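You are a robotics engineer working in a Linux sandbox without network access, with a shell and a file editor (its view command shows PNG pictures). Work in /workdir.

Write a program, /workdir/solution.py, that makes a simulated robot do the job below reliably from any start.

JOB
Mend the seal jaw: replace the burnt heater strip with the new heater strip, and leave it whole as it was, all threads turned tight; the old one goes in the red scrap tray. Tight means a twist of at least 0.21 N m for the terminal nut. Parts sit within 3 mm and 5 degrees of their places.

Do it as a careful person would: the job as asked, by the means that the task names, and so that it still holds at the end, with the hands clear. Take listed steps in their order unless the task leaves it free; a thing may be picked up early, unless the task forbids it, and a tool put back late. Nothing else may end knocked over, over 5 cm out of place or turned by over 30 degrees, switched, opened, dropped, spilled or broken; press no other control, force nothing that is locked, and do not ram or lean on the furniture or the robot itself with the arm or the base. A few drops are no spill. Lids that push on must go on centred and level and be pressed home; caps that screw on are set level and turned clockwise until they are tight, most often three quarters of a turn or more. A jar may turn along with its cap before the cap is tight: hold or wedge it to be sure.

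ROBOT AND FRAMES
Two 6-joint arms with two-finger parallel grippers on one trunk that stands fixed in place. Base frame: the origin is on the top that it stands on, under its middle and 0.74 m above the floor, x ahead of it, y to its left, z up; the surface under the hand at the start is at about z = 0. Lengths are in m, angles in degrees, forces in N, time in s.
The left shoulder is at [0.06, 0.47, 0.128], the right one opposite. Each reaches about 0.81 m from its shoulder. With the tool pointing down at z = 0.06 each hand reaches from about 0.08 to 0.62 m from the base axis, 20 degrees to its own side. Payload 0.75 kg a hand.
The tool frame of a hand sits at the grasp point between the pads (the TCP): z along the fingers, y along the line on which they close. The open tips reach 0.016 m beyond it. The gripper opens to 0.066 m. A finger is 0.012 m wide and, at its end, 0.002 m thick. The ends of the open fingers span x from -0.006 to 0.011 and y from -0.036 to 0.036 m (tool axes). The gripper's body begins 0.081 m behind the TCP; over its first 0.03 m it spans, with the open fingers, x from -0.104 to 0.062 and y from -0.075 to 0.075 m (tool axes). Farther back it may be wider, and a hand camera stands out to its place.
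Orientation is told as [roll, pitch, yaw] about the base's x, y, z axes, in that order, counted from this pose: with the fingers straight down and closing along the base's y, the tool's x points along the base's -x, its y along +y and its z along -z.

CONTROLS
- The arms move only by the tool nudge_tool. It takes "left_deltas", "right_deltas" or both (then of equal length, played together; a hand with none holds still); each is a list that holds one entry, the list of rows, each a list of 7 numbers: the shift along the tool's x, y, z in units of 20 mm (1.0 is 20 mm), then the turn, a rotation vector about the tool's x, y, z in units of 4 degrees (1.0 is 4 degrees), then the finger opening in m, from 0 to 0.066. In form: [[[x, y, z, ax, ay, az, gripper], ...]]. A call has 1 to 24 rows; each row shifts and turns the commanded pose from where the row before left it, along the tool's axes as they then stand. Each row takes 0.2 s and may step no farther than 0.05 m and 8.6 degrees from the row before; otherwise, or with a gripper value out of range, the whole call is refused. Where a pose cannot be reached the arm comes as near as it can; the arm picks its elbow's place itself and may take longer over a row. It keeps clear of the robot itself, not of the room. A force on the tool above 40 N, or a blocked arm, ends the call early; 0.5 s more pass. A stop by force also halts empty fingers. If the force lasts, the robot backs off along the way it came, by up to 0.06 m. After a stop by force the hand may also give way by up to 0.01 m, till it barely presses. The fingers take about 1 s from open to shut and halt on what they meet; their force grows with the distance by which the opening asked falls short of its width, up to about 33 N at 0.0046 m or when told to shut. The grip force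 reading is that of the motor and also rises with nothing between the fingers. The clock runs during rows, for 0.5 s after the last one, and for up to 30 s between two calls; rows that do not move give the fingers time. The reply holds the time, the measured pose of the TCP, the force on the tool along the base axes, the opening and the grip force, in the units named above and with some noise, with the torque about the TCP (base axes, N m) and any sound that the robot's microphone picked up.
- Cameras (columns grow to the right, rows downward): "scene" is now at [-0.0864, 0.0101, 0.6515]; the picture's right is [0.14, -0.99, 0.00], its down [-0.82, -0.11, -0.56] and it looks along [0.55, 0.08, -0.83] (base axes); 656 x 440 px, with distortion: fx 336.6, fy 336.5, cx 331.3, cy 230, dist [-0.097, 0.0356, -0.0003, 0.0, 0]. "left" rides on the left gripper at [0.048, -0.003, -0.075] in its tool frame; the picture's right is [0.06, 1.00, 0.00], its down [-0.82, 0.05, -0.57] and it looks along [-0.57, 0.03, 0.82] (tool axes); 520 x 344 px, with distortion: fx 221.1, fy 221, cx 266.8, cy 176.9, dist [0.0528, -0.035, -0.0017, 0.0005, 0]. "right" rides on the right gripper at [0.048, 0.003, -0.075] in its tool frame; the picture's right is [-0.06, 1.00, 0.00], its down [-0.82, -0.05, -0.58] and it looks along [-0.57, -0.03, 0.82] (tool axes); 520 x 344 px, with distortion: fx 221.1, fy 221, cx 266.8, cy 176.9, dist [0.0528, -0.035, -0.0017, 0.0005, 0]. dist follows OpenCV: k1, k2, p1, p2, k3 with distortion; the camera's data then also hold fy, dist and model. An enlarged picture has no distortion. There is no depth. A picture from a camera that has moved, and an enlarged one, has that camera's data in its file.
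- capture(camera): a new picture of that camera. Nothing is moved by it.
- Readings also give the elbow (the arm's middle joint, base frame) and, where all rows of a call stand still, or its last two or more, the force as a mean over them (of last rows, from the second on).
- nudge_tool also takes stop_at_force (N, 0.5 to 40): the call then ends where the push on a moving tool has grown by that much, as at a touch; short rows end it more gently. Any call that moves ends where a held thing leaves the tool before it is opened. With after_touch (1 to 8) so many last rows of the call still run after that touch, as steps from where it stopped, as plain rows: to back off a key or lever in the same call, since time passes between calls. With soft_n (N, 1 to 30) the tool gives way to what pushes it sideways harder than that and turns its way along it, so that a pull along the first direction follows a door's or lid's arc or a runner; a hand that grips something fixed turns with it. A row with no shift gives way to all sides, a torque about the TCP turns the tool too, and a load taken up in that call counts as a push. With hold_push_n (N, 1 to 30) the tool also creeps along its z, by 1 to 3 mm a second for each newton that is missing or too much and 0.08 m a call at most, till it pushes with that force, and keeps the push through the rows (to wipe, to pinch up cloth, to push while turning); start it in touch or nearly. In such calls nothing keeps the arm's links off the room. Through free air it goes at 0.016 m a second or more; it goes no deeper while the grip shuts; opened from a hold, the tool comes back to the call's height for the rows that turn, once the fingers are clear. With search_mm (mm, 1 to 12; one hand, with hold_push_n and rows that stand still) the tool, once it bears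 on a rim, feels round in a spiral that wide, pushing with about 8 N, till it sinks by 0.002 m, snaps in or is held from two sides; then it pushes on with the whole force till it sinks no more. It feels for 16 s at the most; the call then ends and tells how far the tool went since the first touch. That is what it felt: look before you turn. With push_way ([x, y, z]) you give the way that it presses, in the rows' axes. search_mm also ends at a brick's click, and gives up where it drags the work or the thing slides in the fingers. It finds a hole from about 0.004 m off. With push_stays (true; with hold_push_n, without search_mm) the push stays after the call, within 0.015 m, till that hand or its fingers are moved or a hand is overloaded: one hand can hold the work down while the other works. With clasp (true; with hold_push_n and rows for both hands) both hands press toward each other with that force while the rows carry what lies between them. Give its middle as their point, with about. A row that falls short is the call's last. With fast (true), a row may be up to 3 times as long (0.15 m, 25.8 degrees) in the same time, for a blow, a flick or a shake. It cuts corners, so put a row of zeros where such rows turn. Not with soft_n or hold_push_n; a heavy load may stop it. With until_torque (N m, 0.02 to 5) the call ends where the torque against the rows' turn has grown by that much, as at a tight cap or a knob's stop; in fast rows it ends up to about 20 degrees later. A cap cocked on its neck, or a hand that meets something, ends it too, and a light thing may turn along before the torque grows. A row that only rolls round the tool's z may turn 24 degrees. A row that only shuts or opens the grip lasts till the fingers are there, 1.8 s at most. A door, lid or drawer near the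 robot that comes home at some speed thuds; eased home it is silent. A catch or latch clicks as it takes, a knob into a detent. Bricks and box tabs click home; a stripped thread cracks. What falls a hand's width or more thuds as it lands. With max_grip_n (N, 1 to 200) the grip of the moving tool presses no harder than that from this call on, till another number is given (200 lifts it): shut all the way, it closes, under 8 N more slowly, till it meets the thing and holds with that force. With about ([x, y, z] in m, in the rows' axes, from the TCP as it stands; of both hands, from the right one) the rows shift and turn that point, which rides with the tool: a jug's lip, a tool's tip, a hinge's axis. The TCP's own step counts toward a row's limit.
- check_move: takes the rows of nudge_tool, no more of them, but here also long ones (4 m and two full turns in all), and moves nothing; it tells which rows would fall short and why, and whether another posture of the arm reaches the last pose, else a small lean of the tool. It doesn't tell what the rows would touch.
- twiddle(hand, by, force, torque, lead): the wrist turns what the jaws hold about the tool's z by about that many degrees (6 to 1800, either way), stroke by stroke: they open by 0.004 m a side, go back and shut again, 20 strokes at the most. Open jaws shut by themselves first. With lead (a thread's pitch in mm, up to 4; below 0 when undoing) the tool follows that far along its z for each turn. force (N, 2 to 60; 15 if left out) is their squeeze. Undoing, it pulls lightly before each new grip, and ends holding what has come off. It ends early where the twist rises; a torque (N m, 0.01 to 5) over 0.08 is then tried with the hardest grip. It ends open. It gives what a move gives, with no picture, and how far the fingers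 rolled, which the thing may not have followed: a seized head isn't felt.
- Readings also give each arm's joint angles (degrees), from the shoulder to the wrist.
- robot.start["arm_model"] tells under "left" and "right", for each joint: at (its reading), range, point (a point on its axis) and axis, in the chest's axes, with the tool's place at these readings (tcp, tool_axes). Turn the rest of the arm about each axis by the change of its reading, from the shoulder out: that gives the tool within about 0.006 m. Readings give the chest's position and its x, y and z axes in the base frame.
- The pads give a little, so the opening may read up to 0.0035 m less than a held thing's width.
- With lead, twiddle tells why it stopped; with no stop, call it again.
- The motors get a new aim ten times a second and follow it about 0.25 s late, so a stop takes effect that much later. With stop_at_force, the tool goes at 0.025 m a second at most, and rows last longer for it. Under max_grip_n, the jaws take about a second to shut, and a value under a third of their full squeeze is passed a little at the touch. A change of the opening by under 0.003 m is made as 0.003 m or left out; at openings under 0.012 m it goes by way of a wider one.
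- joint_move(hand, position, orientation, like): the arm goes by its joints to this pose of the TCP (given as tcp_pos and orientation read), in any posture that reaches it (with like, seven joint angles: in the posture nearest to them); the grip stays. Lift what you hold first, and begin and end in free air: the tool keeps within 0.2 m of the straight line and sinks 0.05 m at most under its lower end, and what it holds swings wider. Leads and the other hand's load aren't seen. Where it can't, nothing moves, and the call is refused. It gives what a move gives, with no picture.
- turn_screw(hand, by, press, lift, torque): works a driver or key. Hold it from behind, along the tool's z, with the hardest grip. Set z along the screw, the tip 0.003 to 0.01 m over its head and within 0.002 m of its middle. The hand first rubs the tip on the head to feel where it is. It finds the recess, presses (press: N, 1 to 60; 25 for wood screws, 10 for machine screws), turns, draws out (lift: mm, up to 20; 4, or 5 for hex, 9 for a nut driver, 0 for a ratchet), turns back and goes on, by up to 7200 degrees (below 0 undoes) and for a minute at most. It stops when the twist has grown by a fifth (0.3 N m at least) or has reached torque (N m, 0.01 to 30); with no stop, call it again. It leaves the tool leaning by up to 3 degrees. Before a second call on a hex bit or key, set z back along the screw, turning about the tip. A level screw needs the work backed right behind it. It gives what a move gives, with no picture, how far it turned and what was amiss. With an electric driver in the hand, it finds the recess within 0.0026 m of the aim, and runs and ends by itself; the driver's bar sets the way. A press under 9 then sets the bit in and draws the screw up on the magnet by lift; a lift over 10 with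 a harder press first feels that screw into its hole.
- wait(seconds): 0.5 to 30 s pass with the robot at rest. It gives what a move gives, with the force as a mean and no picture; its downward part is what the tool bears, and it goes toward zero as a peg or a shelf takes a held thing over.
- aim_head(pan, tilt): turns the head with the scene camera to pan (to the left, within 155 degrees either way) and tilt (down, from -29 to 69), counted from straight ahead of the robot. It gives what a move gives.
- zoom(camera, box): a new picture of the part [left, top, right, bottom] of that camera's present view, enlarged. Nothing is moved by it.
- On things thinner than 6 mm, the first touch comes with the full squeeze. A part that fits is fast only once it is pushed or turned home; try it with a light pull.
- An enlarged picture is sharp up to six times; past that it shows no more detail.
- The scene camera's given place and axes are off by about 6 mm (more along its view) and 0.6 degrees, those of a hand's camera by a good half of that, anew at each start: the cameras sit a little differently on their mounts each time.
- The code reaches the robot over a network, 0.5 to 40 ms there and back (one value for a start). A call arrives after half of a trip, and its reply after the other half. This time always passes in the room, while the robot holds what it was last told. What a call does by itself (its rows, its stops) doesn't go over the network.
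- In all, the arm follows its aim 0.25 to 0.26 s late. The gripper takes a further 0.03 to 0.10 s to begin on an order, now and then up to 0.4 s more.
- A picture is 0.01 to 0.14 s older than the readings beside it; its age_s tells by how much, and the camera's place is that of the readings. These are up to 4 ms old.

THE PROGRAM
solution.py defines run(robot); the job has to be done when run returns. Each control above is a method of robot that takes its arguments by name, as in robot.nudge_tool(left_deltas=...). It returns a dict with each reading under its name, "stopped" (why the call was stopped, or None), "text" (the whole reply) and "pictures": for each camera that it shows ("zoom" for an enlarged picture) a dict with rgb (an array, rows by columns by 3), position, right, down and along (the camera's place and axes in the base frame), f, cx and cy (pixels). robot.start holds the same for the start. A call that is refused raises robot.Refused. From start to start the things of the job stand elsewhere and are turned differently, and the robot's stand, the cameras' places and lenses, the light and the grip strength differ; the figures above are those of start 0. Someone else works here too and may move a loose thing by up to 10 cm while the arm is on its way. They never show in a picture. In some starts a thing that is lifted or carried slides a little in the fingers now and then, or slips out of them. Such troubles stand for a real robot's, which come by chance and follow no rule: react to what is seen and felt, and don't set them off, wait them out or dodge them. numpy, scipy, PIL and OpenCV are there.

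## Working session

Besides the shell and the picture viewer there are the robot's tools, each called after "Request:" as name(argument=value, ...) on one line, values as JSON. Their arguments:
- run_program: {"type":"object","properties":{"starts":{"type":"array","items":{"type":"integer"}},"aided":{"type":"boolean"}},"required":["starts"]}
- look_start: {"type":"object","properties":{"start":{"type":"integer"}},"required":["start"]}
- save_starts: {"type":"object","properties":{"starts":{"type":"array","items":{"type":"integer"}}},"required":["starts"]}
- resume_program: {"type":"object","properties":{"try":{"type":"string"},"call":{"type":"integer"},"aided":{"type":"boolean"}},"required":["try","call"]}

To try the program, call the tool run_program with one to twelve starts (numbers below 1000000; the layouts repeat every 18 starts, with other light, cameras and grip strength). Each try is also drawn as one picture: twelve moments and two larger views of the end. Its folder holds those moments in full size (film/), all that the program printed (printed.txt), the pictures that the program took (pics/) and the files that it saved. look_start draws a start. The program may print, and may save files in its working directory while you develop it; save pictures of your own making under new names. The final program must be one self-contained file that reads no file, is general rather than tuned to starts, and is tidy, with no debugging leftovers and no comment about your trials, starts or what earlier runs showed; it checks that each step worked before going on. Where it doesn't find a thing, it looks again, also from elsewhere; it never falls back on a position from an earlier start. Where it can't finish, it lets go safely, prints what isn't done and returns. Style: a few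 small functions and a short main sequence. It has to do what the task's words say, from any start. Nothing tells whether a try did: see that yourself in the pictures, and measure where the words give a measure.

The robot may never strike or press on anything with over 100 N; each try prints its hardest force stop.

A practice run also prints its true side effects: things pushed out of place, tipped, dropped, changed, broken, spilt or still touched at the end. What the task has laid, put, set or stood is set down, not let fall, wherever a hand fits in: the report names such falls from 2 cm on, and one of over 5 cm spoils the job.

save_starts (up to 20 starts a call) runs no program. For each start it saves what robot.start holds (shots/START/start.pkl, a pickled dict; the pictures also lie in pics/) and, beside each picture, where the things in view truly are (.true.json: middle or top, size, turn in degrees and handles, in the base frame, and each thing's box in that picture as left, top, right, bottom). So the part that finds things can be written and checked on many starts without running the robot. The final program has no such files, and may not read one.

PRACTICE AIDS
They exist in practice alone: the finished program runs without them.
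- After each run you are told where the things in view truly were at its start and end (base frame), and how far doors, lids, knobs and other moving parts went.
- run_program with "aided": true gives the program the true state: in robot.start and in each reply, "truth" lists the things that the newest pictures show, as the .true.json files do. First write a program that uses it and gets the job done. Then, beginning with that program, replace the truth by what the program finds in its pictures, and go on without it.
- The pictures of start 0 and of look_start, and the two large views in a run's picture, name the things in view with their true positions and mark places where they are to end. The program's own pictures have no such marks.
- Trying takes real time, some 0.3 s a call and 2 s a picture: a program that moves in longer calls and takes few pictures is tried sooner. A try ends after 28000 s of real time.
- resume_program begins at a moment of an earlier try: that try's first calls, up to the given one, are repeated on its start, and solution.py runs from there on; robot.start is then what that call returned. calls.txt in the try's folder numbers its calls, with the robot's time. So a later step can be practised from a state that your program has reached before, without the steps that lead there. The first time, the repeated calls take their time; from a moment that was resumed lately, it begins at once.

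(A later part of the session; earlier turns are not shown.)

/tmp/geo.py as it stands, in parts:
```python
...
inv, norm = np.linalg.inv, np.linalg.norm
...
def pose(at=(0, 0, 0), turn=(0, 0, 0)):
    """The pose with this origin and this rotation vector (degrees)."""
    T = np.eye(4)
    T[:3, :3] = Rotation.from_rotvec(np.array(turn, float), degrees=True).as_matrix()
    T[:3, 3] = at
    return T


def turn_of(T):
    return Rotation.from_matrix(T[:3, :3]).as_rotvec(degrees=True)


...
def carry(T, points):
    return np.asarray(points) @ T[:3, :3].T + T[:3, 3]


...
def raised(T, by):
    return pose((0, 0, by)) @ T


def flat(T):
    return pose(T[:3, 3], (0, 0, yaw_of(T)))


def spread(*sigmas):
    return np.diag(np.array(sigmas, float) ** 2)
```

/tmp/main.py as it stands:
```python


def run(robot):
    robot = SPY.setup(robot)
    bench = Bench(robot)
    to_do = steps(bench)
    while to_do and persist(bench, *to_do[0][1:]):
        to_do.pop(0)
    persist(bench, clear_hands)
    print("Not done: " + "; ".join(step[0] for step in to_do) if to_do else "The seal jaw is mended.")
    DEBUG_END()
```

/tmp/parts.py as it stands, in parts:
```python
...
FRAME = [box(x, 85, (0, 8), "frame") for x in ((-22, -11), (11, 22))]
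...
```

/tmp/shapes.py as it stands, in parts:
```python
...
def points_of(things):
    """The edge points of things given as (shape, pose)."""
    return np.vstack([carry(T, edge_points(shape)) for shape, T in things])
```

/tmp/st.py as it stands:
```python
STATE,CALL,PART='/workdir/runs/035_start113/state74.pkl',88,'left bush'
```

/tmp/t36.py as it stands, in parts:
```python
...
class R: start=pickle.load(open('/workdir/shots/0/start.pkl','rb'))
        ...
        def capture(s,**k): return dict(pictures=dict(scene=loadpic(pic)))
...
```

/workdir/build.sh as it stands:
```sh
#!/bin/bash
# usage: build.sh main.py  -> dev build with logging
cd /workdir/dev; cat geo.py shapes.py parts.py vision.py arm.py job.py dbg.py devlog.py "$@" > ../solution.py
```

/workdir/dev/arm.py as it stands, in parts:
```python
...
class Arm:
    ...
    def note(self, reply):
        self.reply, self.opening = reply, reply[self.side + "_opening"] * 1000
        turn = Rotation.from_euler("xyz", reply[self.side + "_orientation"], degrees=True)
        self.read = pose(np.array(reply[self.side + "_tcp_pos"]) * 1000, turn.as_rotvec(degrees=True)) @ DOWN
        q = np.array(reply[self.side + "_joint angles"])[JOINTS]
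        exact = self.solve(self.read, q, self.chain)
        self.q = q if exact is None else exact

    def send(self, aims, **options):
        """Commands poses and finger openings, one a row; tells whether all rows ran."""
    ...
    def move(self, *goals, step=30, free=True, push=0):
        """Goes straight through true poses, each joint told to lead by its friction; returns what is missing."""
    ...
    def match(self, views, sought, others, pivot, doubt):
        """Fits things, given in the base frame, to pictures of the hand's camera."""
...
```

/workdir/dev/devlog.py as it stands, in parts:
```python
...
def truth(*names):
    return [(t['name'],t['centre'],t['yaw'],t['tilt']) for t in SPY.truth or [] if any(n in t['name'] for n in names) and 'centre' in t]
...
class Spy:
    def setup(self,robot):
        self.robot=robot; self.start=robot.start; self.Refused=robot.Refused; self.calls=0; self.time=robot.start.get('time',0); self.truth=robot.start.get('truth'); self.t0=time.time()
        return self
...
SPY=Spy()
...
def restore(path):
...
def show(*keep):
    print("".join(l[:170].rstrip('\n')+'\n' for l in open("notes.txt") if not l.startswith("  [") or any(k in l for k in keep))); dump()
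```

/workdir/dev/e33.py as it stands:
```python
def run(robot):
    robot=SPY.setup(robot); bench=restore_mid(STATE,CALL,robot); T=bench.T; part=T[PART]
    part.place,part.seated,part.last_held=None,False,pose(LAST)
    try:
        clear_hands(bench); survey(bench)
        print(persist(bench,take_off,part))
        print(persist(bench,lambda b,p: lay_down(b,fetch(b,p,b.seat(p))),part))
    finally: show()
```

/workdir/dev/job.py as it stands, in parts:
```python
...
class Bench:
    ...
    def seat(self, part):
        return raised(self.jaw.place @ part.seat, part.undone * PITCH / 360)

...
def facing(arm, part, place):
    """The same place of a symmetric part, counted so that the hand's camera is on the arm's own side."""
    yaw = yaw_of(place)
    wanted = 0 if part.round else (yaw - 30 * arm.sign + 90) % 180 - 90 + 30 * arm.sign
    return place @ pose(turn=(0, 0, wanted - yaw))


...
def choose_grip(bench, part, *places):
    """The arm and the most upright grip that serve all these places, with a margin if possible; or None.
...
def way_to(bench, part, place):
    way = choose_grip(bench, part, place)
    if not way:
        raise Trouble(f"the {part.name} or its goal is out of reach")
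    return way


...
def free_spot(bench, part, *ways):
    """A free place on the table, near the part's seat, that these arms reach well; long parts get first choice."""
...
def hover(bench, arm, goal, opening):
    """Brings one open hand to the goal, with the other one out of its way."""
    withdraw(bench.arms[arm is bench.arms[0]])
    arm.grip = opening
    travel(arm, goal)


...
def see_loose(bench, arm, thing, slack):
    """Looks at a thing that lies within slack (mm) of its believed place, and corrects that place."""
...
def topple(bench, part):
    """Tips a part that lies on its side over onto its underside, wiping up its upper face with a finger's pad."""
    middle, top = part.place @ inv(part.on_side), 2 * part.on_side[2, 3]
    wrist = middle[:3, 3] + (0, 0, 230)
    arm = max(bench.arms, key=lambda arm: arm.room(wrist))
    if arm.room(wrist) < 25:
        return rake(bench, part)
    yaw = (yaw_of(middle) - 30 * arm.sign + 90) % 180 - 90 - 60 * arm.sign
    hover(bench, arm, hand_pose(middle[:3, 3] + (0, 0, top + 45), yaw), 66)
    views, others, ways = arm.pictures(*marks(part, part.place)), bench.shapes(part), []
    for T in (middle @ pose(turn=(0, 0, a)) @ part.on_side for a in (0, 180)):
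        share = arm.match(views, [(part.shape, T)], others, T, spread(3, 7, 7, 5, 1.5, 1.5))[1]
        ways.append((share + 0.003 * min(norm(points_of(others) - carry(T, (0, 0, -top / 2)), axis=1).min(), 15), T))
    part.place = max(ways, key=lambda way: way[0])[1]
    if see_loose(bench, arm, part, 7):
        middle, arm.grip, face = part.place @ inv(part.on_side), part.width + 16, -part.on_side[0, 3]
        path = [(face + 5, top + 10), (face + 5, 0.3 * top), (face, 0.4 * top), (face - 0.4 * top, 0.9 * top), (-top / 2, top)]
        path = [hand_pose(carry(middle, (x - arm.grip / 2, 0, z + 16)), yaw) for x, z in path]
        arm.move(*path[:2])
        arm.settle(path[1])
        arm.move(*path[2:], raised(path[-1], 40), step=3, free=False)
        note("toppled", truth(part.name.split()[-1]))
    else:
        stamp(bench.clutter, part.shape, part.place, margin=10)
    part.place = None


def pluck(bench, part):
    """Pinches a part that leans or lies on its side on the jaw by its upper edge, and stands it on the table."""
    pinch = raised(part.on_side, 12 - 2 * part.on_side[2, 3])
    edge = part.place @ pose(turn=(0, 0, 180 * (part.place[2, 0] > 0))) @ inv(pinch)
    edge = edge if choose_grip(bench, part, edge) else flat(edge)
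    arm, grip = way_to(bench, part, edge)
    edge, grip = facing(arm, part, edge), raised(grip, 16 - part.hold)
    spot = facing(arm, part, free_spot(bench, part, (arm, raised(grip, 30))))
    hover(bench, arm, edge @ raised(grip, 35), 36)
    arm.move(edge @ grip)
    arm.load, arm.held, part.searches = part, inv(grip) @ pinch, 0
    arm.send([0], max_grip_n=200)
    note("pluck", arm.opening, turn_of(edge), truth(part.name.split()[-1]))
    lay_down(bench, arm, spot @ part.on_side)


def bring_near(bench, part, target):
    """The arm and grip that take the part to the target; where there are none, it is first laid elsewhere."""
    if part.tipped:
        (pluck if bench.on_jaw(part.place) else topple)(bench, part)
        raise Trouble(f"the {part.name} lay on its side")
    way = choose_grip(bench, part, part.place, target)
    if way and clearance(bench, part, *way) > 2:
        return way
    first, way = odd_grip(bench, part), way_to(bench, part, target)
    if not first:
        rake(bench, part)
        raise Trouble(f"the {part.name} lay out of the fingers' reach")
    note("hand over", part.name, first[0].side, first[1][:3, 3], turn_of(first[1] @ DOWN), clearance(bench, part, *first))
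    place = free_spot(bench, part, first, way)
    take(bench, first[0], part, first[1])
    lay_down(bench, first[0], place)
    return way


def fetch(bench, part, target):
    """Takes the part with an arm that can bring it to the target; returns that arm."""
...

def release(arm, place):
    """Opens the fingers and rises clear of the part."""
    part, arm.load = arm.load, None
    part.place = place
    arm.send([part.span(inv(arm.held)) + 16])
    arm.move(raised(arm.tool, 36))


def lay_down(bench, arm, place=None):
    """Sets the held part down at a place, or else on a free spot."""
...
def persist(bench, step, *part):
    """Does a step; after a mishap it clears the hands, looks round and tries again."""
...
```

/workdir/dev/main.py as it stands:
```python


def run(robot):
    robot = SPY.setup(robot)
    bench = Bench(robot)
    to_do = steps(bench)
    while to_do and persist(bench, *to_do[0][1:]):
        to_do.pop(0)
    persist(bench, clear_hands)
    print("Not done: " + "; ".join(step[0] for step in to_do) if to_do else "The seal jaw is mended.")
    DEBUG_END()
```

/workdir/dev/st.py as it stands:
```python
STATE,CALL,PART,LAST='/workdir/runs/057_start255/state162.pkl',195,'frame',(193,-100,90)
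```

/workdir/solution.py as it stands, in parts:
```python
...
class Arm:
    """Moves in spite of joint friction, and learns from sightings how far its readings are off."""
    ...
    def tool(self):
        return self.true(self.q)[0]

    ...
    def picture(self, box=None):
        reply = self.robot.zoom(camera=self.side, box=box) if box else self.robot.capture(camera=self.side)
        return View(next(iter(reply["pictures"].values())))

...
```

View /workdir/runs/059_start255/film/05_449s.png

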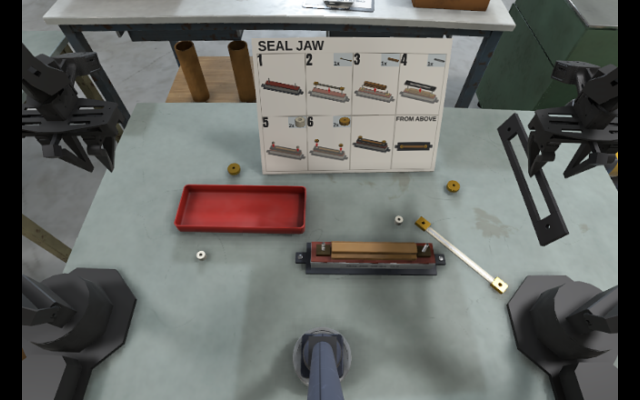

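```bash
cd /workdir; mkdir -p dev/old/v35; cp dev/*.py dev/old/v35/; grep -n "418\.[0-9]" runs/059_start255/calls.txt | tail -3; ls runs/059_start255/state*; cat dev/e28.py
python3 - <<'E'
import re
p='/workdir/dev/job.py'; s=open(p).read()
s=s.replace('''    """Tips a part that lies on its side over onto its underside, wiping up its upper face with a finger's pad."""
''','''    """Tips a part that lies on its side over onto its underside, wiping up its upper face with a finger's pad.

    The frame is touched only above its slot, in which a finger would catch.
    """
''')
s=s.replace('''        path = [(face + 5, top + 10), (face + 5, 0.3 * top), (face, 0.4 * top), (face - 0.4 * top, 0.9 * top), (-top / 2, top)]
''','''        low = top - 6 if part.shape is FRAME else 0.4 * top
        path = [(face + 5, top + 10), (face + 5, low - 0.1 * top), (face, low), (face - 0.4 * top, 0.9 * top), (-top / 2, top)]
''')
open(p,'w').write(s)
E
cat > dev/e34.py <<'E'
def run(robot):
    robot=SPY.setup(robot); bench=restore(STATE); T=bench.T
    try: print(persist(bench,lambda b,p: lay_down(b,fetch(b,p,b.seat(p))),T[PART]))
    finally: show()
E
echo "STATE,PART='/workdir/runs/059_start255/state266.pkl','frame'" > dev/st.py; ./build.sh st.py e34.py
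```

```text
258:258 418.5 s aim_head
259:259 418.5 s capture
260:260 418.5 s zoom
runs/059_start255/state266.pkl
runs/059_start255/state444.pkl
def run(robot):
    robot=SPY.setup(robot); bench=restore(STATE); T=bench.T
    try:
        print(persist(bench,put_on,T[PART]))
    finally: show()
```

```bash
cd /workdir; sed -n 255,272p runs/059_start255/calls.txt
```

```text
255 411.4 s zoom
256 411.4 s zoom
257 417.1 s nudge_tool
258 418.5 s aim_head
259 418.5 s capture
260 418.5 s zoom
261 419.1 s zoom
262 419.5 s zoom
263 419.9 s zoom
264 420.3 s zoom
265 420.7 s zoom
266 421.0 s zoom
267 426.2 s nudge_tool
268 426.2 s capture
269 426.2 s zoom
270 426.2 s zoom
271 427.1 s capture
272 427.2 s zoom
```

Request:
resume_program(try="059_start255", call=266, aided=true)

```text
start 255: the program ran to its end; ended at 483 s after 52 calls; force stops 0; side effects: none; picture: runs/060_start255/film.png
truly, at the start (base frame, m): new heater strip middle [0.213, -0.291, 0.005], turned 44.0 degrees; seal cover middle [0.2, -0.1, 0.047], turned -90.0 degrees; clamp frame middle [0.2, -0.1, 0.05], turned -90.0 degrees; terminal nut middle [0.2, 0.0, 0.073], turned -90.0 degrees; terminal nut middle [0.2, -0.2, 0.073], turned -90.0 degrees; red scrap tray top [0.31, 0.18, 0.004], turned -90.0 degrees; red scrap tray middle [0.31, 0.18, 0.015], turned -90.0 degrees; leaflet middle [0.522, -0.058, 0.133], turned -87.0 degrees
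truly, at the end (base frame, m): new heater strip middle [0.213, -0.291, 0.005], turned 45.0 degrees; seal cover middle [0.201, -0.1, 0.047], turned -90.0 degrees; clamp frame middle [0.351, -0.128, 0.004], turned -89.0 degrees; ceramic bush middle [0.198, 0.253, 0.006], turned -89.0 degrees; ceramic bush middle [0.292, -0.167, 0.006], turned -90.0 degrees; terminal nut middle [0.426, 0.218, 0.008], turned -105.0 degrees; terminal nut middle [0.386, -0.309, 0.008], turned 37.0 degrees; burnt heater strip middle [0.2, -0.1, 0.041], turned -90.0 degrees; red scrap tray top [0.31, 0.18, 0.004], turned -90.0 degrees; leaflet middle [0.522, -0.058, 0.133], turned -87.0 degrees; red scrap tray middle [0.31, 0.18, 0.015], turned -90.0 degrees
Mishap: the frame lay on its side.
True
toppled [('clamp frame', [0.328, -0.131, 0.004], -90.0, 180)]
TROUBLE 280 the frame lay on its side
spot frame 0.97 (array([ 322.87, -131.9 ,   -1.45]), np.float64(-0.7874186875209728), np.float64(1.0000000000000002))
fetch frame right [ 0. -0. 90.]
shut frame 42.9 [-0.29  0.   17.68] [-0.21 -0.19  0.11]
lift [-0.2  -0.07  0.98  0.04 -0.13  0.1 ] 42.9
down frame [ 345. -125.    0.] -0.0 [-0.57  0.99 -1.44  0.16 -0.1   0.36] 42.9 [2.8, 3.0, 7.1]
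== 318 t=482.7 <lambda> frame [('clamp frame', [0.351, -0.128, 0.004], -89.0, 180)]

cost {'nudge_tool': (20, 48, 61), 'capture': (7, 8, 0), 'zoom': (24, 25, 0), 'aim_head': (1, 1, 1)} real 99
```

```bash
cd /workdir; python3 - <<'E'
p='/workdir/dev/job.py'; s=open(p).read()
old=s[s.index('def pluck(bench, part):'):s.index('def bring_near')]
new='''def pluck(bench, part):
    """Pinches a part that leans or lies on its side on the jaw by its upper edge, and stands it on the table."""
    pinch = raised(part.on_side, 12 - 2 * part.on_side[2, 3])
    edge = part.place @ pose(turn=(0, 0, 180 * (part.place[2, 0] > 0))) @ inv(pinch)
    edge = edge if choose_grip(bench, part, edge) else flat(edge)
    arm, grip = way_to(bench, part, edge)
    faced, grip = facing(arm, part, edge), raised(grip, 16 - part.hold)
    spot = facing(arm, part, free_spot(bench, part, (arm, raised(grip, 30))))
    hover(bench, arm, faced @ raised(grip, 35), 36)
    arm.move(faced @ grip)
    arm.load, arm.held, part.searches = part, inv(grip) @ pinch, 0
    arm.send([0], max_grip_n=200)
    note("pluck", arm.opening, turn_of(faced), truth(part.name.split()[-1]))
    lay_down(bench, arm, spot @ part.on_side)
    part.place = part.place @ inv(part.on_side) @ inv(faced) @ edge @ part.on_side


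'''
s=s.replace(old,new)
old=s[s.index('    for T in (middle @ pose(turn=(0, 0, a)) @ part.on_side for a in (0, 180)):'):s.index('    part.place = max(ways, key=lambda way: way[0])[1]')]
new='''    for a in (0,) if part.shape is FRAME else (0, 180):
        T = middle @ pose(turn=(0, 0, a)) @ part.on_side
        share = arm.match(views, [(part.shape, T)], others, T, spread(3, 7, 7, 5, 1.5, 1.5))[1]
        ways.append((share + 0.003 * min(norm(points_of(others) - carry(T, (0, 0, -top / 2)), axis=1).min(), 15), T))
'''
s=s.replace(old,new)
open(p,'w').write(s)
E
echo "STATE,CALL,PART,LAST='/workdir/runs/057_start255/state162.pkl',195,'frame',(193,-100,90)" > dev/st.py; ./build.sh st.py e33.py
```

```text
(no output)
```

Request:
resume_program(try="057_start255", call=195, aided=true)

```text
start 255: the program ran to its end; ended at 481 s after 127 calls; force stops 0; side effects: none; picture: runs/061_start255/film.png
truly, at the start (base frame, m): new heater strip middle [0.213, -0.291, 0.005], turned 44.0 degrees; seal cover middle [0.2, -0.1, 0.047], turned -90.0 degrees; clamp frame middle [0.2, -0.1, 0.05], turned -90.0 degrees; terminal nut middle [0.2, 0.0, 0.073], turned -90.0 degrees; terminal nut middle [0.2, -0.2, 0.073], turned -90.0 degrees; red scrap tray top [0.31, 0.18, 0.004], turned -90.0 degrees; red scrap tray middle [0.31, 0.18, 0.015], turned -90.0 degrees; leaflet middle [0.522, -0.058, 0.133], turned -87.0 degrees
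truly, at the end (base frame, m): new heater strip middle [0.213, -0.291, 0.005], turned 44.0 degrees; seal cover middle [0.2, -0.1, 0.047], turned -90.0 degrees; clamp frame middle [0.35, -0.126, 0.004], turned -89.0 degrees; ceramic bush middle [0.198, 0.253, 0.006], turned -89.0 degrees; ceramic bush middle [0.292, -0.167, 0.006], turned -90.0 degrees; terminal nut middle [0.426, 0.218, 0.008], turned -105.0 degrees; terminal nut middle [0.386, -0.309, 0.008], turned 37.0 degrees; burnt heater strip middle [0.2, -0.1, 0.041], turned -90.0 degrees; red scrap tray top [0.31, 0.18, 0.004], turned -90.0 degrees; leaflet middle [0.522, -0.058, 0.133], turned -87.0 degrees; red scrap tray middle [0.31, 0.18, 0.015], turned -90.0 degrees
Mishap: the frame is not seen where it was laid.
True
Mishap: the frame lay on its side.
True
spot frame 0.28 (array([253.32, 191.63,  22.2 ]), np.float64(-1.2821916976386327), np.float64(2.220446049250313e-16))
spot frame 0.4 (array([270.35, 190.75,   0.09]), np.float64(-0.6637818890414058), np.float64(1.0))
spot frame 0.16 (array([282.08, 178.12,  25.91]), np.float64(179.02610071531004), np.float64(2.220446049250313e-16))
found on jaw [ -9.99   2.43  18.    -0.33 -63.02  -0.08] 0.6331023799953788
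pluck 7.2 [ 0.47 26.98 -0.43] [('clamp frame', [0.189, -0.099, 0.067], -90.0, 63)]
down frame [ 340.99 -125.     22.  ] -0.0 [-0.12  1.38  0.14  0.11 -0.14  0.28] 7.2 [3.7, 4.9, 3.8]
TROUBLE 255 the frame is not seen where it was laid
spot frame 0.95 (array([ 343.16, -133.9 ,   20.5 ]), np.float64(-0.7032437769277988), np.float64(2.2204460492503128e-16))
== 270 t=409.4 take_off frame [('clamp frame', [0.352, -0.133, 0.022], -90.0, 90)]
toppled [('clamp frame', [0.331, -0.133, 0.004], -90.0, 180)]
TROUBLE 283 the frame lay on its side
spot frame 0.96 (array([ 325.54, -133.64,   -1.61]), np.float64(-0.776966441715947), np.float64(1.0))
fetch frame right [ 0. -0. 90.]
shut frame 42.9 [-0.17  0.   16.9 ] [-0.52 -0.39  0.21]
lift [ 0.38 -0.58  0.98 -0.07 -0.12 -0.08] 42.9
down frame [ 345. -125.    0.] -0.0 [-0.06  0.13 -1.41  0.04  0.1   0.43] 42.9 [0.6, 1.0, 1.6]
== 322 t=481.3 <lambda> frame [('clamp frame', [0.35, -0.126, 0.004], -89.0, 180)]

cost {'joint_move': (2, 2, 2), 'nudge_tool': (31, 76, 117), 'aim_head': (5, 5, 37), 'capture': (14, 14, 0), 'zoom': (75, 99, 0)} real 273
```

```bash
cd /workdir; python3 - <<'E'
p='/workdir/dev/job.py'; s=open(p).read()
s=s.replace('''    release(arm, place)
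    if not see_loose(bench, arm, part, 2):''','''    release(arm, place)
    if not part.tipped and not see_loose(bench, arm, part, 2):''')
open(p,'w').write(s)
E
cat > dev/inject2.py <<'E'
_send,_run=Arm.send,run
DROP=dict(rng=None,z=None,count={},total=0)
def send(self,aims,**o):
    part=self.load
    if not part or part.seated or self.grip!=0 or o or part.round or part.tipped:
        return _send(self,aims,**o)
    if DROP.get('held') is not DROP.get('take'):
        DROP['held']=DROP['take']; rng=DROP['rng']; n=DROP['count'][part.name]=DROP['count'].get(part.name,0)
        DROP['z']=rng.uniform(72,90) if rng.random()<(0.45 if n==0 and DROP['total']<3 else 0) else None
        DROP['extra']=rng.uniform(0,25)*(rng.random()<0.5)
    last=self.sent; off=self.tool@inv(self.sent)
    for k,aim in enumerate(aims):
        if np.isscalar(aim) or DROP['z'] is None: break
        at=(off@aim@self.held)[:3,3]; near=norm((at-DROP['bench'].jaw.place[:3,3])[:2])
        if at[2]>DROP['z'] and near<40 and near>=DROP['extra']:
            DROP['z']=None; DROP['count'][part.name]+=1; DROP['total']+=1
            _send(self,aims[:k+1]); was=self.tool@self.held
            self.load=None; _send(self,[part.width+5,self.sent,self.sent]); self.load=part
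            self.picture(); SPY.capture(camera='scene')
            note('DROP',SPY.calls,part.name,'at',was[:3,3].round(),'now',truth(part.name.split()[0 if 'strip' in part.name else -1]))
            return _send(self,[0])
    return _send(self,aims,**o)
Arm.send=send
_take=take
def take(*a):
    DROP['take']=object(); DROP['bench']=a[0]; return _take(*a)
def run(robot):
    DROP['rng']=np.random.default_rng(int(abs(robot.start['left_tcp_pos'][0]+robot.start['left_ft_force'][1])*1e5)); _run(robot)
E
./build.sh main.py inject2.py; python3 -c "import ast;ast.parse(open('solution.py').read())"
```

```text
(no output)
```

Request:
run_program(starts=[260,261,262,263,264,265,266,267], aided=true)

```text
start 260: the program ran to its end; ended at 1302 s after 954 calls; force stops 0; side effects: none; picture: runs/062_start260/film.png
truly, at the start (base frame, m): new heater strip middle [0.209, -0.264, 0.005], turned -41.0 degrees; seal cover middle [0.25, -0.05, 0.047], turned -90.0 degrees; clamp frame middle [0.25, -0.05, 0.05], turned -90.0 degrees; terminal nut middle [0.25, 0.05, 0.073], turned -90.0 degrees; terminal nut middle [0.25, -0.15, 0.073], turned -90.0 degrees; red scrap tray top [0.36, 0.23, 0.004], turned -90.0 degrees; red scrap tray middle [0.36, 0.23, 0.015], turned -90.0 degrees; leaflet middle [0.587, 0.055, 0.133], turned -86.0 degrees
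truly, at the end (base frame, m): seal cover middle [0.25, -0.049, 0.047], turned -90.0 degrees; clamp frame middle [0.25, -0.05, 0.05], turned -90.0 degrees; ceramic bush middle [0.25, 0.05, 0.06], turned -90.0 degrees; ceramic bush middle [0.25, -0.151, 0.06], turned -91.0 degrees; terminal nut middle [0.25, 0.05, 0.073], turned 41.0 degrees; terminal nut middle [0.25, -0.15, 0.073], turned 13.0 degrees; burnt heater strip middle [0.358, 0.237, 0.009], turned -89.0 degrees; red scrap tray top [0.36, 0.23, 0.004], turned -90.0 degrees; red scrap tray middle [0.36, 0.23, 0.015], turned -90.0 degrees
Mishap: the frame is not in the fingers.
Mishap: the new strip is not in the fingers.
Mishap: the new strip does not go down on its seat.
right nut: 0.44 N m
left nut: 0.29 N m
The seal jaw is mended.
cost {'joint_move': (6, 7, 5), 'nudge_tool': (490, 1425, 1215), 'capture': (142, 153, 0), 'zoom': (306, 323, 0), 'aim_head': (10, 13, 82)} real 2322

start 261: the program ran to its end; ended at 1955 s after 821 calls; force stops 4, the hardest at 48 N; side effects: none; picture: runs/062_start261/film.png
truly, at the start (base frame, m): new heater strip middle [0.193, -0.158, 0.005], turned 115.0 degrees; seal cover middle [0.3, -0.1, 0.047], turned -90.0 degrees; clamp frame middle [0.3, -0.1, 0.05], turned -90.0 degrees; ceramic bush middle [0.3, 0.0, 0.06], turned -90.0 degrees; ceramic bush middle [0.3, -0.2, 0.06], turned -90.0 degrees; terminal nut middle [0.3, 0.0, 0.073], turned -90.0 degrees; terminal nut middle [0.3, -0.2, 0.073], turned -90.0 degrees; red scrap tray top [0.41, 0.18, 0.004], turned -90.0 degrees; red scrap tray middle [0.41, 0.18, 0.015], turned -90.0 degrees; leaflet middle [0.577, -0.207, 0.133], turned -92.0 degrees
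truly, at the end (base frame, m): new heater strip middle [0.193, -0.158, 0.005], turned 115.0 degrees; seal cover middle [0.302, -0.102, 0.047], turned -90.0 degrees; clamp frame middle [0.344, -0.09, 0.055], turned -64.0 degrees; ceramic bush middle [0.301, 0.0, 0.072], turned -61.0 degrees; ceramic bush middle [0.264, -0.307, 0.006], turned -90.0 degrees; terminal nut middle [0.319, -0.033, 0.074], turned -164.0 degrees; terminal nut middle [0.39, -0.33, 0.008], turned 38.0 degrees; burnt heater strip middle [0.301, -0.101, 0.041], turned -90.0 degrees; red scrap tray top [0.41, 0.18, 0.004], turned -90.0 degrees; red scrap tray middle [0.41, 0.18, 0.015], turned -90.0 degrees; leaflet middle [0.577, -0.207, 0.133], turned -92.0 degrees
Mishap: the left nut is not in the fingers.
Mishap: the left arm was stopped on its way.
Mishap: the frame is not in the fingers.
Mishap: the frame is lost.
Mishap: the cover is not where it was.
Mishap: the cover is not where it was.
Mishap: the cover is not where it was.
Mishap: the cover is not where it was.
Mishap: the cover is not where it was.
Mishap: the cover is not where it was.
Mishap: the cover is not where it was.
Mishap: the cover is not where it was.
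Not done: take off the cover; put the burnt strip in the scrap tray; put on the new strip; put on the cover; put on the frame; put on the right bush; put on the left bush; put on the right nut; put on the left nut; check that the burnt strip is still in the tray
cost {'joint_move': (8, 10, 6), 'nudge_tool': (145, 554, 874), 'capture': (74, 90, 0), 'zoom': (559, 1602, 0), 'aim_head': (33, 89, 1071), 'wait': (2, 3, 3)} real 4184

start 262: the program ran to its end; ended at 1003 s after 696 calls; force stops 0; side effects: none; picture: runs/062_start262/film.png
truly, at the start (base frame, m): new heater strip middle [0.294, -0.32, 0.005], turned 13.0 degrees; seal cover middle [0.25, -0.05, 0.047], turned -90.0 degrees; clamp frame middle [0.25, -0.05, 0.05], turned -90.0 degrees; ceramic bush middle [0.25, 0.05, 0.06], turned -90.0 degrees; terminal nut middle [0.25, 0.05, 0.073], turned -90.0 degrees; terminal nut middle [0.25, -0.15, 0.073], turned -90.0 degrees; red scrap tray top [0.36, 0.23, 0.004], turned -90.0 degrees; red scrap tray middle [0.36, 0.23, 0.015], turned -90.0 degrees; leaflet middle [0.556, -0.014, 0.133], turned -89.0 degrees
truly, at the end (base frame, m): seal cover middle [0.25, -0.05, 0.047], turned -90.0 degrees; clamp frame middle [0.25, -0.05, 0.05], turned -90.0 degrees; ceramic bush middle [0.25, 0.051, 0.06], turned -91.0 degrees; ceramic bush middle [0.25, -0.149, 0.06], turned -91.0 degrees; terminal nut middle [0.25, 0.05, 0.073], turned 35.0 degrees; terminal nut middle [0.25, -0.15, 0.073], turned 16.0 degrees; burnt heater strip middle [0.361, 0.235, 0.009], turned -90.0 degrees; red scrap tray top [0.36, 0.23, 0.004], turned -90.0 degrees; red scrap tray middle [0.36, 0.23, 0.015], turned -90.0 degrees
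Mishap: the burnt strip is not in the fingers.
Mishap: the cover is not in the fingers.
right nut: 0.38 N m
left nut: 0.41 N m
The seal jaw is mended.
cost {'joint_move': (2, 1, 2), 'nudge_tool': (394, 1195, 949), 'capture': (96, 108, 0), 'zoom': (197, 226, 0), 'aim_head': (7, 10, 52)} real 1860

start 263: the program ran to its end; ended at 1120 s after 823 calls; force stops 0; side effects: none; picture: runs/062_start263/film.png
truly, at the start (base frame, m): new heater strip middle [0.424, -0.29, 0.005], turned -125.0 degrees; seal cover middle [0.25, 0.05, 0.047], turned -90.0 degrees; clamp frame middle [0.25, 0.05, 0.05], turned -90.0 degrees; ceramic bush middle [0.25, -0.05, 0.06], turned -90.0 degrees; terminal nut middle [0.25, 0.15, 0.073], turned -90.0 degrees; terminal nut middle [0.25, -0.05, 0.073], turned -90.0 degrees; red scrap tray top [0.36, 0.33, 0.004], turned -90.0 degrees; red scrap tray middle [0.36, 0.33, 0.015], turned -90.0 degrees; leaflet middle [0.574, 0.102, 0.133], turned -91.0 degrees
truly, at the end (base frame, m): new heater strip middle [0.249, 0.05, 0.041], turned -90.0 degrees; seal cover middle [0.25, 0.05, 0.047], turned -90.0 degrees; clamp frame middle [0.25, 0.05, 0.05], turned -90.0 degrees; ceramic bush middle [0.25, 0.151, 0.06], turned -90.0 degrees; ceramic bush middle [0.25, -0.05, 0.06], turned -90.0 degrees; terminal nut middle [0.25, 0.15, 0.073], turned 49.0 degrees; terminal nut middle [0.25, -0.05, 0.073], turned 15.0 degrees; burnt heater strip middle [0.358, 0.333, 0.009], turned -90.0 degrees; red scrap tray top [0.36, 0.33, 0.004], turned -90.0 degrees; red scrap tray middle [0.36, 0.33, 0.015], turned -90.0 degrees; leaflet middle [0.574, 0.102, 0.133], turned -91.0 degrees
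Mishap: the frame is not in the fingers.
Mishap: the burnt strip is not in the fingers.
Mishap: the burnt strip is not in the fingers.
Mishap: the cover does not go down on its seat.
right nut: 0.43 N m
left nut: 0.30 N m
The seal jaw is mended.
cost {'joint_move': (3, 2, 3), 'nudge_tool': (449, 1282, 1061), 'capture': (118, 129, 0), 'zoom': (243, 275, 0), 'aim_head': (9, 13, 53), 'wait': (1, 1, 2)} real 2033

start 264: the program ran to its end; ended at 963 s after 655 calls; force stops 0; side effects: none; picture: runs/062_start264/film.png
truly, at the start (base frame, m): new heater strip middle [0.347, -0.301, 0.005], turned -135.0 degrees; seal cover middle [0.2, 0.05, 0.047], turned -90.0 degrees; clamp frame middle [0.2, 0.05, 0.05], turned -90.0 degrees; terminal nut middle [0.2, 0.15, 0.073], turned -90.0 degrees; terminal nut middle [0.2, -0.05, 0.073], turned -90.0 degrees; red scrap tray top [0.31, 0.33, 0.004], turned -90.0 degrees; red scrap tray middle [0.31, 0.33, 0.015], turned -90.0 degrees; leaflet middle [0.556, 0.068, 0.133], turned -91.0 degrees
truly, at the end (base frame, m): new heater strip middle [0.201, 0.049, 0.041], turned -90.0 degrees; seal cover middle [0.2, 0.049, 0.047], turned -90.0 degrees; clamp frame middle [0.2, 0.05, 0.05], turned -90.0 degrees; ceramic bush middle [0.2, 0.15, 0.06], turned -90.0 degrees; terminal nut middle [0.2, 0.15, 0.073], turned 32.0 degrees; terminal nut middle [0.2, -0.05, 0.073], turned 14.0 degrees; burnt heater strip middle [0.302, 0.331, 0.009], turned -90.0 degrees; red scrap tray top [0.303, 0.33, 0.004], turned -90.0 degrees; red scrap tray middle [0.303, 0.33, 0.015], turned -90.0 degrees
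Mishap: the new strip is not in the fingers.
right nut: 0.41 N m
Mishap: the left nut is not where it was.
left nut: 0.38 N m
The seal jaw is mended.
cost {'joint_move': (2, 1, 2), 'nudge_tool': (401, 1187, 947), 'capture': (92, 108, 0), 'zoom': (155, 159, 0), 'aim_head': (5, 6, 13)} real 1664

start 265: the program ran to its end; ended at 1087 s after 666 calls; force stops 0; side effects: none; picture: runs/062_start265/film.png
truly, at the start (base frame, m): new heater strip middle [0.204, -0.191, 0.005], turned -114.0 degrees; seal cover middle [0.3, -0.1, 0.047], turned -90.0 degrees; clamp frame middle [0.3, -0.1, 0.05], turned -90.0 degrees; ceramic bush middle [0.3, 0.0, 0.06], turned -90.0 degrees; ceramic bush middle [0.3, -0.2, 0.06], turned -90.0 degrees; terminal nut middle [0.3, 0.0, 0.073], turned -90.0 degrees; terminal nut middle [0.3, -0.2, 0.073], turned -90.0 degrees; red scrap tray top [0.41, 0.18, 0.004], turned -90.0 degrees; red scrap tray middle [0.41, 0.18, 0.015], turned -90.0 degrees; leaflet middle [0.572, -0.205, 0.133], turned -83.0 degrees
truly, at the end (base frame, m): new heater strip middle [0.204, -0.191, 0.005], turned -114.0 degrees; seal cover middle [0.299, -0.1, 0.047], turned -91.0 degrees; clamp frame middle [0.339, -0.136, 0.043], turned -119.0 degrees; ceramic bush middle [0.244, 0.1, 0.006], turned -90.0 degrees; ceramic bush middle [0.427, -0.429, 0.006], turned -90.0 degrees; terminal nut middle [0.3, 0.115, 0.008], turned -106.0 degrees; terminal nut middle [0.414, -0.375, 0.008], turned 40.0 degrees; burnt heater strip middle [0.3, -0.1, 0.041], turned -90.0 degrees; red scrap tray top [0.41, 0.18, 0.004], turned -90.0 degrees; red scrap tray middle [0.41, 0.18, 0.015], turned -90.0 degrees; leaflet middle [0.572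, -0.205, 0.133], turned -83.0 degrees
Mishap: the frame is not in the fingers.
Mishap: the frame is lost.
Mishap: the frame is lost.
Mishap: the frame lay on its side.
Mishap: the frame is lost.
Mishap: the frame is lost.
Mishap: the frame is lost.
Mishap: the frame is lost.
Not done: take off the frame; take off the cover; put the burnt strip in the scrap tray; put on the new strip; put on the cover; put on the frame; put on the right bush; put on the left bush; put on the right nut; put on the left nut; check that the burnt strip is still in the tray
cost {'joint_move': (2, 1, 2), 'nudge_tool': (157, 629, 801), 'capture': (78, 97, 0), 'zoom': (406, 815, 0), 'aim_head': (23, 36, 285)} real 2567

start 266: the program ran to its end; ended at 1198 s after 824 calls; force stops 0; side effects: none; picture: runs/062_start266/film.png
truly, at the start (base frame, m): new heater strip middle [0.183, -0.285, 0.005], turned -3.0 degrees; seal cover middle [0.2, 0.0, 0.047], turned -90.0 degrees; clamp frame middle [0.2, 0.0, 0.05], turned -90.0 degrees; terminal nut middle [0.2, 0.1, 0.073], turned -90.0 degrees; terminal nut middle [0.2, -0.1, 0.073], turned -90.0 degrees; red scrap tray top [0.31, 0.28, 0.004], turned -90.0 degrees; red scrap tray middle [0.31, 0.28, 0.015], turned -90.0 degrees; leaflet middle [0.541, 0.066, 0.133], turned -85.0 degrees
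truly, at the end (base frame, m): new heater strip middle [0.201, -0.035, 0.041], turned 77.0 degrees; seal cover middle [0.449, 0.411, 0.011], turned -60.0 degrees; clamp frame middle [0.301, -0.026, 0.004], turned -90.0 degrees; ceramic bush middle [0.42, 0.326, 0.006], turned -90.0 degrees; ceramic bush middle [0.285, -0.201, 0.006], turned -90.0 degrees; terminal nut middle [0.199, 0.244, 0.008], turned -100.0 degrees; terminal nut middle [0.23, -0.215, 0.008], turned 35.0 degrees; burnt heater strip middle [0.31, 0.285, 0.009], turned -90.0 degrees; red scrap tray top [0.31, 0.28, 0.004], turned -90.0 degrees; red scrap tray middle [0.31, 0.28, 0.015], turned -90.0 degrees; leaflet middle [0.541, 0.066, 0.133], turned -85.0 degrees
Mishap: the burnt strip is not in the fingers.
Mishap: the new strip is not in the fingers.
Mishap: the new strip is not in the fingers.
Mishap: the new strip is lost.
Mishap: the new strip is lost.
Mishap: the new strip is lost.
Mishap: the new strip is lost.
Mishap: the new strip is lost.
Mishap: the new strip is lost.
Not done: put on the new strip; put on the cover; put on the frame; put on the right bush; put on the left bush; put on the right nut; put on the left nut; check that the burnt strip is still in the tray
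cost {'joint_move': (3, 2, 3), 'nudge_tool': (230, 774, 841), 'capture': (98, 119, 0), 'zoom': (466, 782, 0), 'aim_head': (26, 40, 353), 'wait': (1, 1, 2)} real 2648

start 267: the program ran to its end; ended at 1304 s after 917 calls; force stops 1, the hardest at 52 N; side effects: none; picture: runs/062_start267/film.png
truly, at the start (base frame, m): new heater strip middle [0.315, -0.289, 0.005], turned 125.0 degrees; seal cover middle [0.3, -0.05, 0.047], turned -90.0 degrees; clamp frame middle [0.3, -0.05, 0.05], turned -90.0 degrees; ceramic bush middle [0.3, 0.05, 0.06], turned -90.0 degrees; ceramic bush middle [0.3, -0.15, 0.06], turned -90.0 degrees; terminal nut middle [0.3, 0.05, 0.073], turned -90.0 degrees; terminal nut middle [0.3, -0.15, 0.073], turned -90.0 degrees; red scrap tray top [0.41, 0.23, 0.004], turned -90.0 degrees; red scrap tray middle [0.41, 0.23, 0.015], turned -90.0 degrees; leaflet middle [0.618, 0.03, 0.133], turned -88.0 degrees
truly, at the end (base frame, m): new heater strip middle [0.301, -0.049, 0.041], turned 90.0 degrees; seal cover middle [0.302, -0.047, 0.047], turned -90.0 degrees; clamp frame middle [0.347, -0.087, 0.043], turned -124.0 degrees; ceramic bush middle [0.241, 0.195, 0.006], turned -90.0 degrees; ceramic bush middle [0.41, -0.325, 0.006], turned -90.0 degrees; terminal nut middle [0.296, 0.17, 0.008], turned -113.0 degrees; terminal nut middle [0.206, -0.247, 0.008], turned 46.0 degrees; burnt heater strip middle [0.41, 0.236, 0.009], turned -90.0 degrees; red scrap tray top [0.41, 0.23, 0.004], turned -90.0 degrees; red scrap tray middle [0.41, 0.23, 0.015], turned -90.0 degrees
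Mishap: the cover is not in the fingers.
Mishap: the frame is not in the fingers.
Mishap: the frame is not where it was.
Mishap: the frame is not where it was.
Mishap: the frame lay on its side.
Mishap: the frame lay on its side.
Mishap: the frame lay on its side.
Mishap: the frame is not in the fingers.
Mishap: the right arm was stopped on its way.
Not done: put on the frame; put on the right bush; put on the left bush; put on the right nut; put on the left nut; check that the burnt strip is still in the tray
cost {'joint_move': (4, 4, 3), 'nudge_tool': (261, 840, 938), 'capture': (123, 134, 0), 'zoom': (502, 818, 0), 'aim_head': (26, 39, 361), 'wait': (1, 1, 2)} real 2814
```

```bash
cd /workdir; for k in 261 265 266 267; do echo "--- $k"; grep -E "^(DROP|SLIP|TROUBLE|!!|found|pluck|toppled|hand over|raked)" runs/062_start$k/notes.txt | cut -c1-230 | head -16; done; echo; grep -hE "^(DROP|SLIP)" runs/062_start26[0234]/notes.txt | cut -c1-230
```

```text
--- 261
!! 57 ['time: 123.3', "left joints allow a turn about the tool's z of: [310.0, -40.0]", 'stopped in row 4 (left hand): the held thing left the tool; the commanded pose is now the measured one']
SLIP left nut from [309.61   3.39  71.93] at [310.8    4.94  89.68] now [('terminal nut', [0.3, 0.0, 0.079], -106.0, 0), ('terminal nut', [0.3, -0.2, 0.073], -90.0, 0)]
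TROUBLE 62 the left nut is not in the fingers
!! 87 ['time: 178.1', "left joints allow a turn about the tool's z of: [140.0, -200.0]", 'stops so far: 1, the hardest at 46 N', 'stopped in row 5 (left hand): the force on the tool passed its limit at 46 N (the readings are from 
TROUBLE 88 the left arm was stopped on its way
!! 89 ['time: 180.1', "left joints allow a turn about the tool's z of: [140.0, -200.0]", 'stops so far: 2, the hardest at 46 N', 'stopped in row 4 (left hand): the force on the tool passed its limit at 46 N (the readings are from 
!! 91 ['time: 182.0', "left joints allow a turn about the tool's z of: [140.0, -200.0]", 'stops so far: 3, the hardest at 46 N', 'stopped in row 4 (left hand): the force on the tool passed its limit at 46 N (the readings are from 
!! 93 ['time: 184.0', "left joints allow a turn about the tool's z of: [140.0, -200.0]", 'stops so far: 4, the hardest at 48 N', 'stopped in row 4 (left hand): the force on the tool passed its limit at 48 N (the readings are from 
!! 232 ['time: 438.0', "right joints allow a turn about the tool's z of: [250.0, -100.0]", 'stops so far: 4, the hardest at 48 N', 'stopped in row 7 (right hand): the held thing left the tool; the commanded pose is now the measure
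SLIP frame from [307.14 -91.59  81.35] at [ 419.04 -121.64   57.14] now [('clamp frame', [0.344, -0.09, 0.055], -64.0, 12)]
TROUBLE 237 the frame is not in the fingers
TROUBLE 354 the frame is lost
TROUBLE 422 the cover is not where it was
TROUBLE 482 the cover is not where it was
TROUBLE 541 the cover is not where it was
TROUBLE 588 the cover is not where it was
--- 265
DROP 188 frame at [ 306. -118.   86.] now [('clamp frame', [0.339, -0.136, 0.043], -119.0, 41)]
TROUBLE 189 the frame is not in the fingers
TROUBLE 256 the frame is lost
TROUBLE 323 the frame is lost
TROUBLE 385 the frame lay on its side
TROUBLE 454 the frame is lost
TROUBLE 526 the frame is lost
TROUBLE 596 the frame is lost
TROUBLE 665 the frame is lost
--- 266
DROP 261 burnt strip at [194.   5.  69.] now [('burnt heater strip', [0.2, 0.0, 0.041], -90.0, 0)]
TROUBLE 262 the burnt strip is not in the fingers
found on jaw [ 0.    0.21  1.14  0.46 -0.12 -0.13] 0.9775037163126542
!! 385 ['time: 538.5', "right joints allow a turn about the tool's z of: [130.0, -210.0]", 'stopped in row 5 (right hand): the held thing left the tool; the commanded pose is now the measured one']
SLIP new strip from [ 179.12 -280.03    0.  ] at [ 181.63 -195.45   88.85] now [('new heater strip', [0.182, -0.229, 0.016], 16.0, 6), ('burnt heater strip', [0.31, 0.285, 0.009], -90.0, 0)]
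TROUBLE 390 the new strip is not in the fingers
DROP 460 new strip at [189. -36.  85.] now [('new heater strip', [0.201, -0.035, 0.041], 77.0, 0)]
TROUBLE 461 the new strip is not in the fingers
TROUBLE 522 the new strip is lost
TROUBLE 582 the new strip is lost
TROUBLE 642 the new strip is lost
TROUBLE 703 the new strip is lost
TROUBLE 763 the new strip is lost
TROUBLE 823 the new strip is lost
--- 267
DROP 213 cover at [298. -60.  75.] now [('seal cover', [0.301, -0.051, 0.047], -90.0, 0)]
TROUBLE 214 the cover is not in the fingers
found on jaw [ 0.83 -2.29  0.44  0.38 -0.06 -0.01] 1.0
DROP 435 frame at [302. -88.  87.] now [('clamp frame', [0.341, -0.086, 0.043], -120.0, 40)]
TROUBLE 436 the frame is not in the fingers
found on jaw [-0.61 -4.97 -3.86 -3.42  0.18  0.08] 0.638130511627871
TROUBLE 491 the frame is not where it was
found on jaw [-0.89 -5.27 -3.81 -3.37  0.28 -0.01] 0.6028924195126398
TROUBLE 573 the frame is not where it was
found on jaw [-14.95  -1.32  15.2   -1.34 -72.72   1.24] 0.6429852944483223
pluck 0.0 [-1.6  17.27 -0.08] [('clamp frame', [0.341, -0.086, 0.043], -120.0, 40)]
TROUBLE 629 the frame lay on its side
TROUBLE 716 the frame lay on its side
TROUBLE 778 the frame lay on its side
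found on jaw [-0.1  -1.63 -5.06 -4.45  0.31  0.05] 0.8213264760252875
!! 839 ['time: 1177.0', "right joints allow a turn about the tool's z of: [200.0, -140.0]", 'stopped in row 6 (right hand): the held thing left the tool; the commanded pose is now the measured one']

DROP 190 frame at [262. -55.  77.] now [('clamp frame', [0.25, -0.05, 0.05], -90.0, 0)]
DROP 378 new strip at [262. -57.  85.] now [('new heater strip', [0.25, -0.043, 0.079], -90.0, 0)]
DROP 397 cover at [249. -85.  89.] now [('seal cover', [0.31, -0.082, 0.011], -92.0, 0)]
DROP 188 frame at [266.  56.  87.] now [('clamp frame', [0.417, 0.055, 0.004], -79.0, 0)]
SLIP burnt strip from [239.82  57.01  41.79] at [240.7   57.53  49.09] now [('new heater strip', [0.424, -0.29, 0.005], -125.0, 0), ('burnt heater strip', [0.25, 0.05, 0.041], -90.0, 0)]
DROP 340 burnt strip at [240.  57.  82.] now [('burnt heater strip', [0.32, 0.05, 0.005], -87.0, 0)]
DROP 289 new strip at [208.  20.  82.] now [('new heater strip', [0.118, 0.025, 0.005], -104.0, 0)]
```

```bash
cd /workdir; python3 - <<'E'
import cv2,numpy as np,glob
ims=[]
for k in (261,265,266,267):
    f=sorted(glob.glob(f'runs/062_start{k}/film/*'))[-1]; im=cv2.imread(f); print(f,im.shape); ims.append(cv2.resize(im[120:360,160:500],None,fx=2,fy=2,interpolation=cv2.INTER_CUBIC))
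cv2.imwrite('/tmp/m.png',np.vstack([np.hstack(ims[:2]),np.hstack(ims[2:])]))
E
```

```text
runs/062_start261/film/11_1955s.png (400, 640, 3)
runs/062_start265/film/11_1087s.png (400, 640, 3)
runs/062_start266/film/11_1198s.png (400, 640, 3)
runs/062_start267/film/11_1304s.png (400, 640, 3)
```

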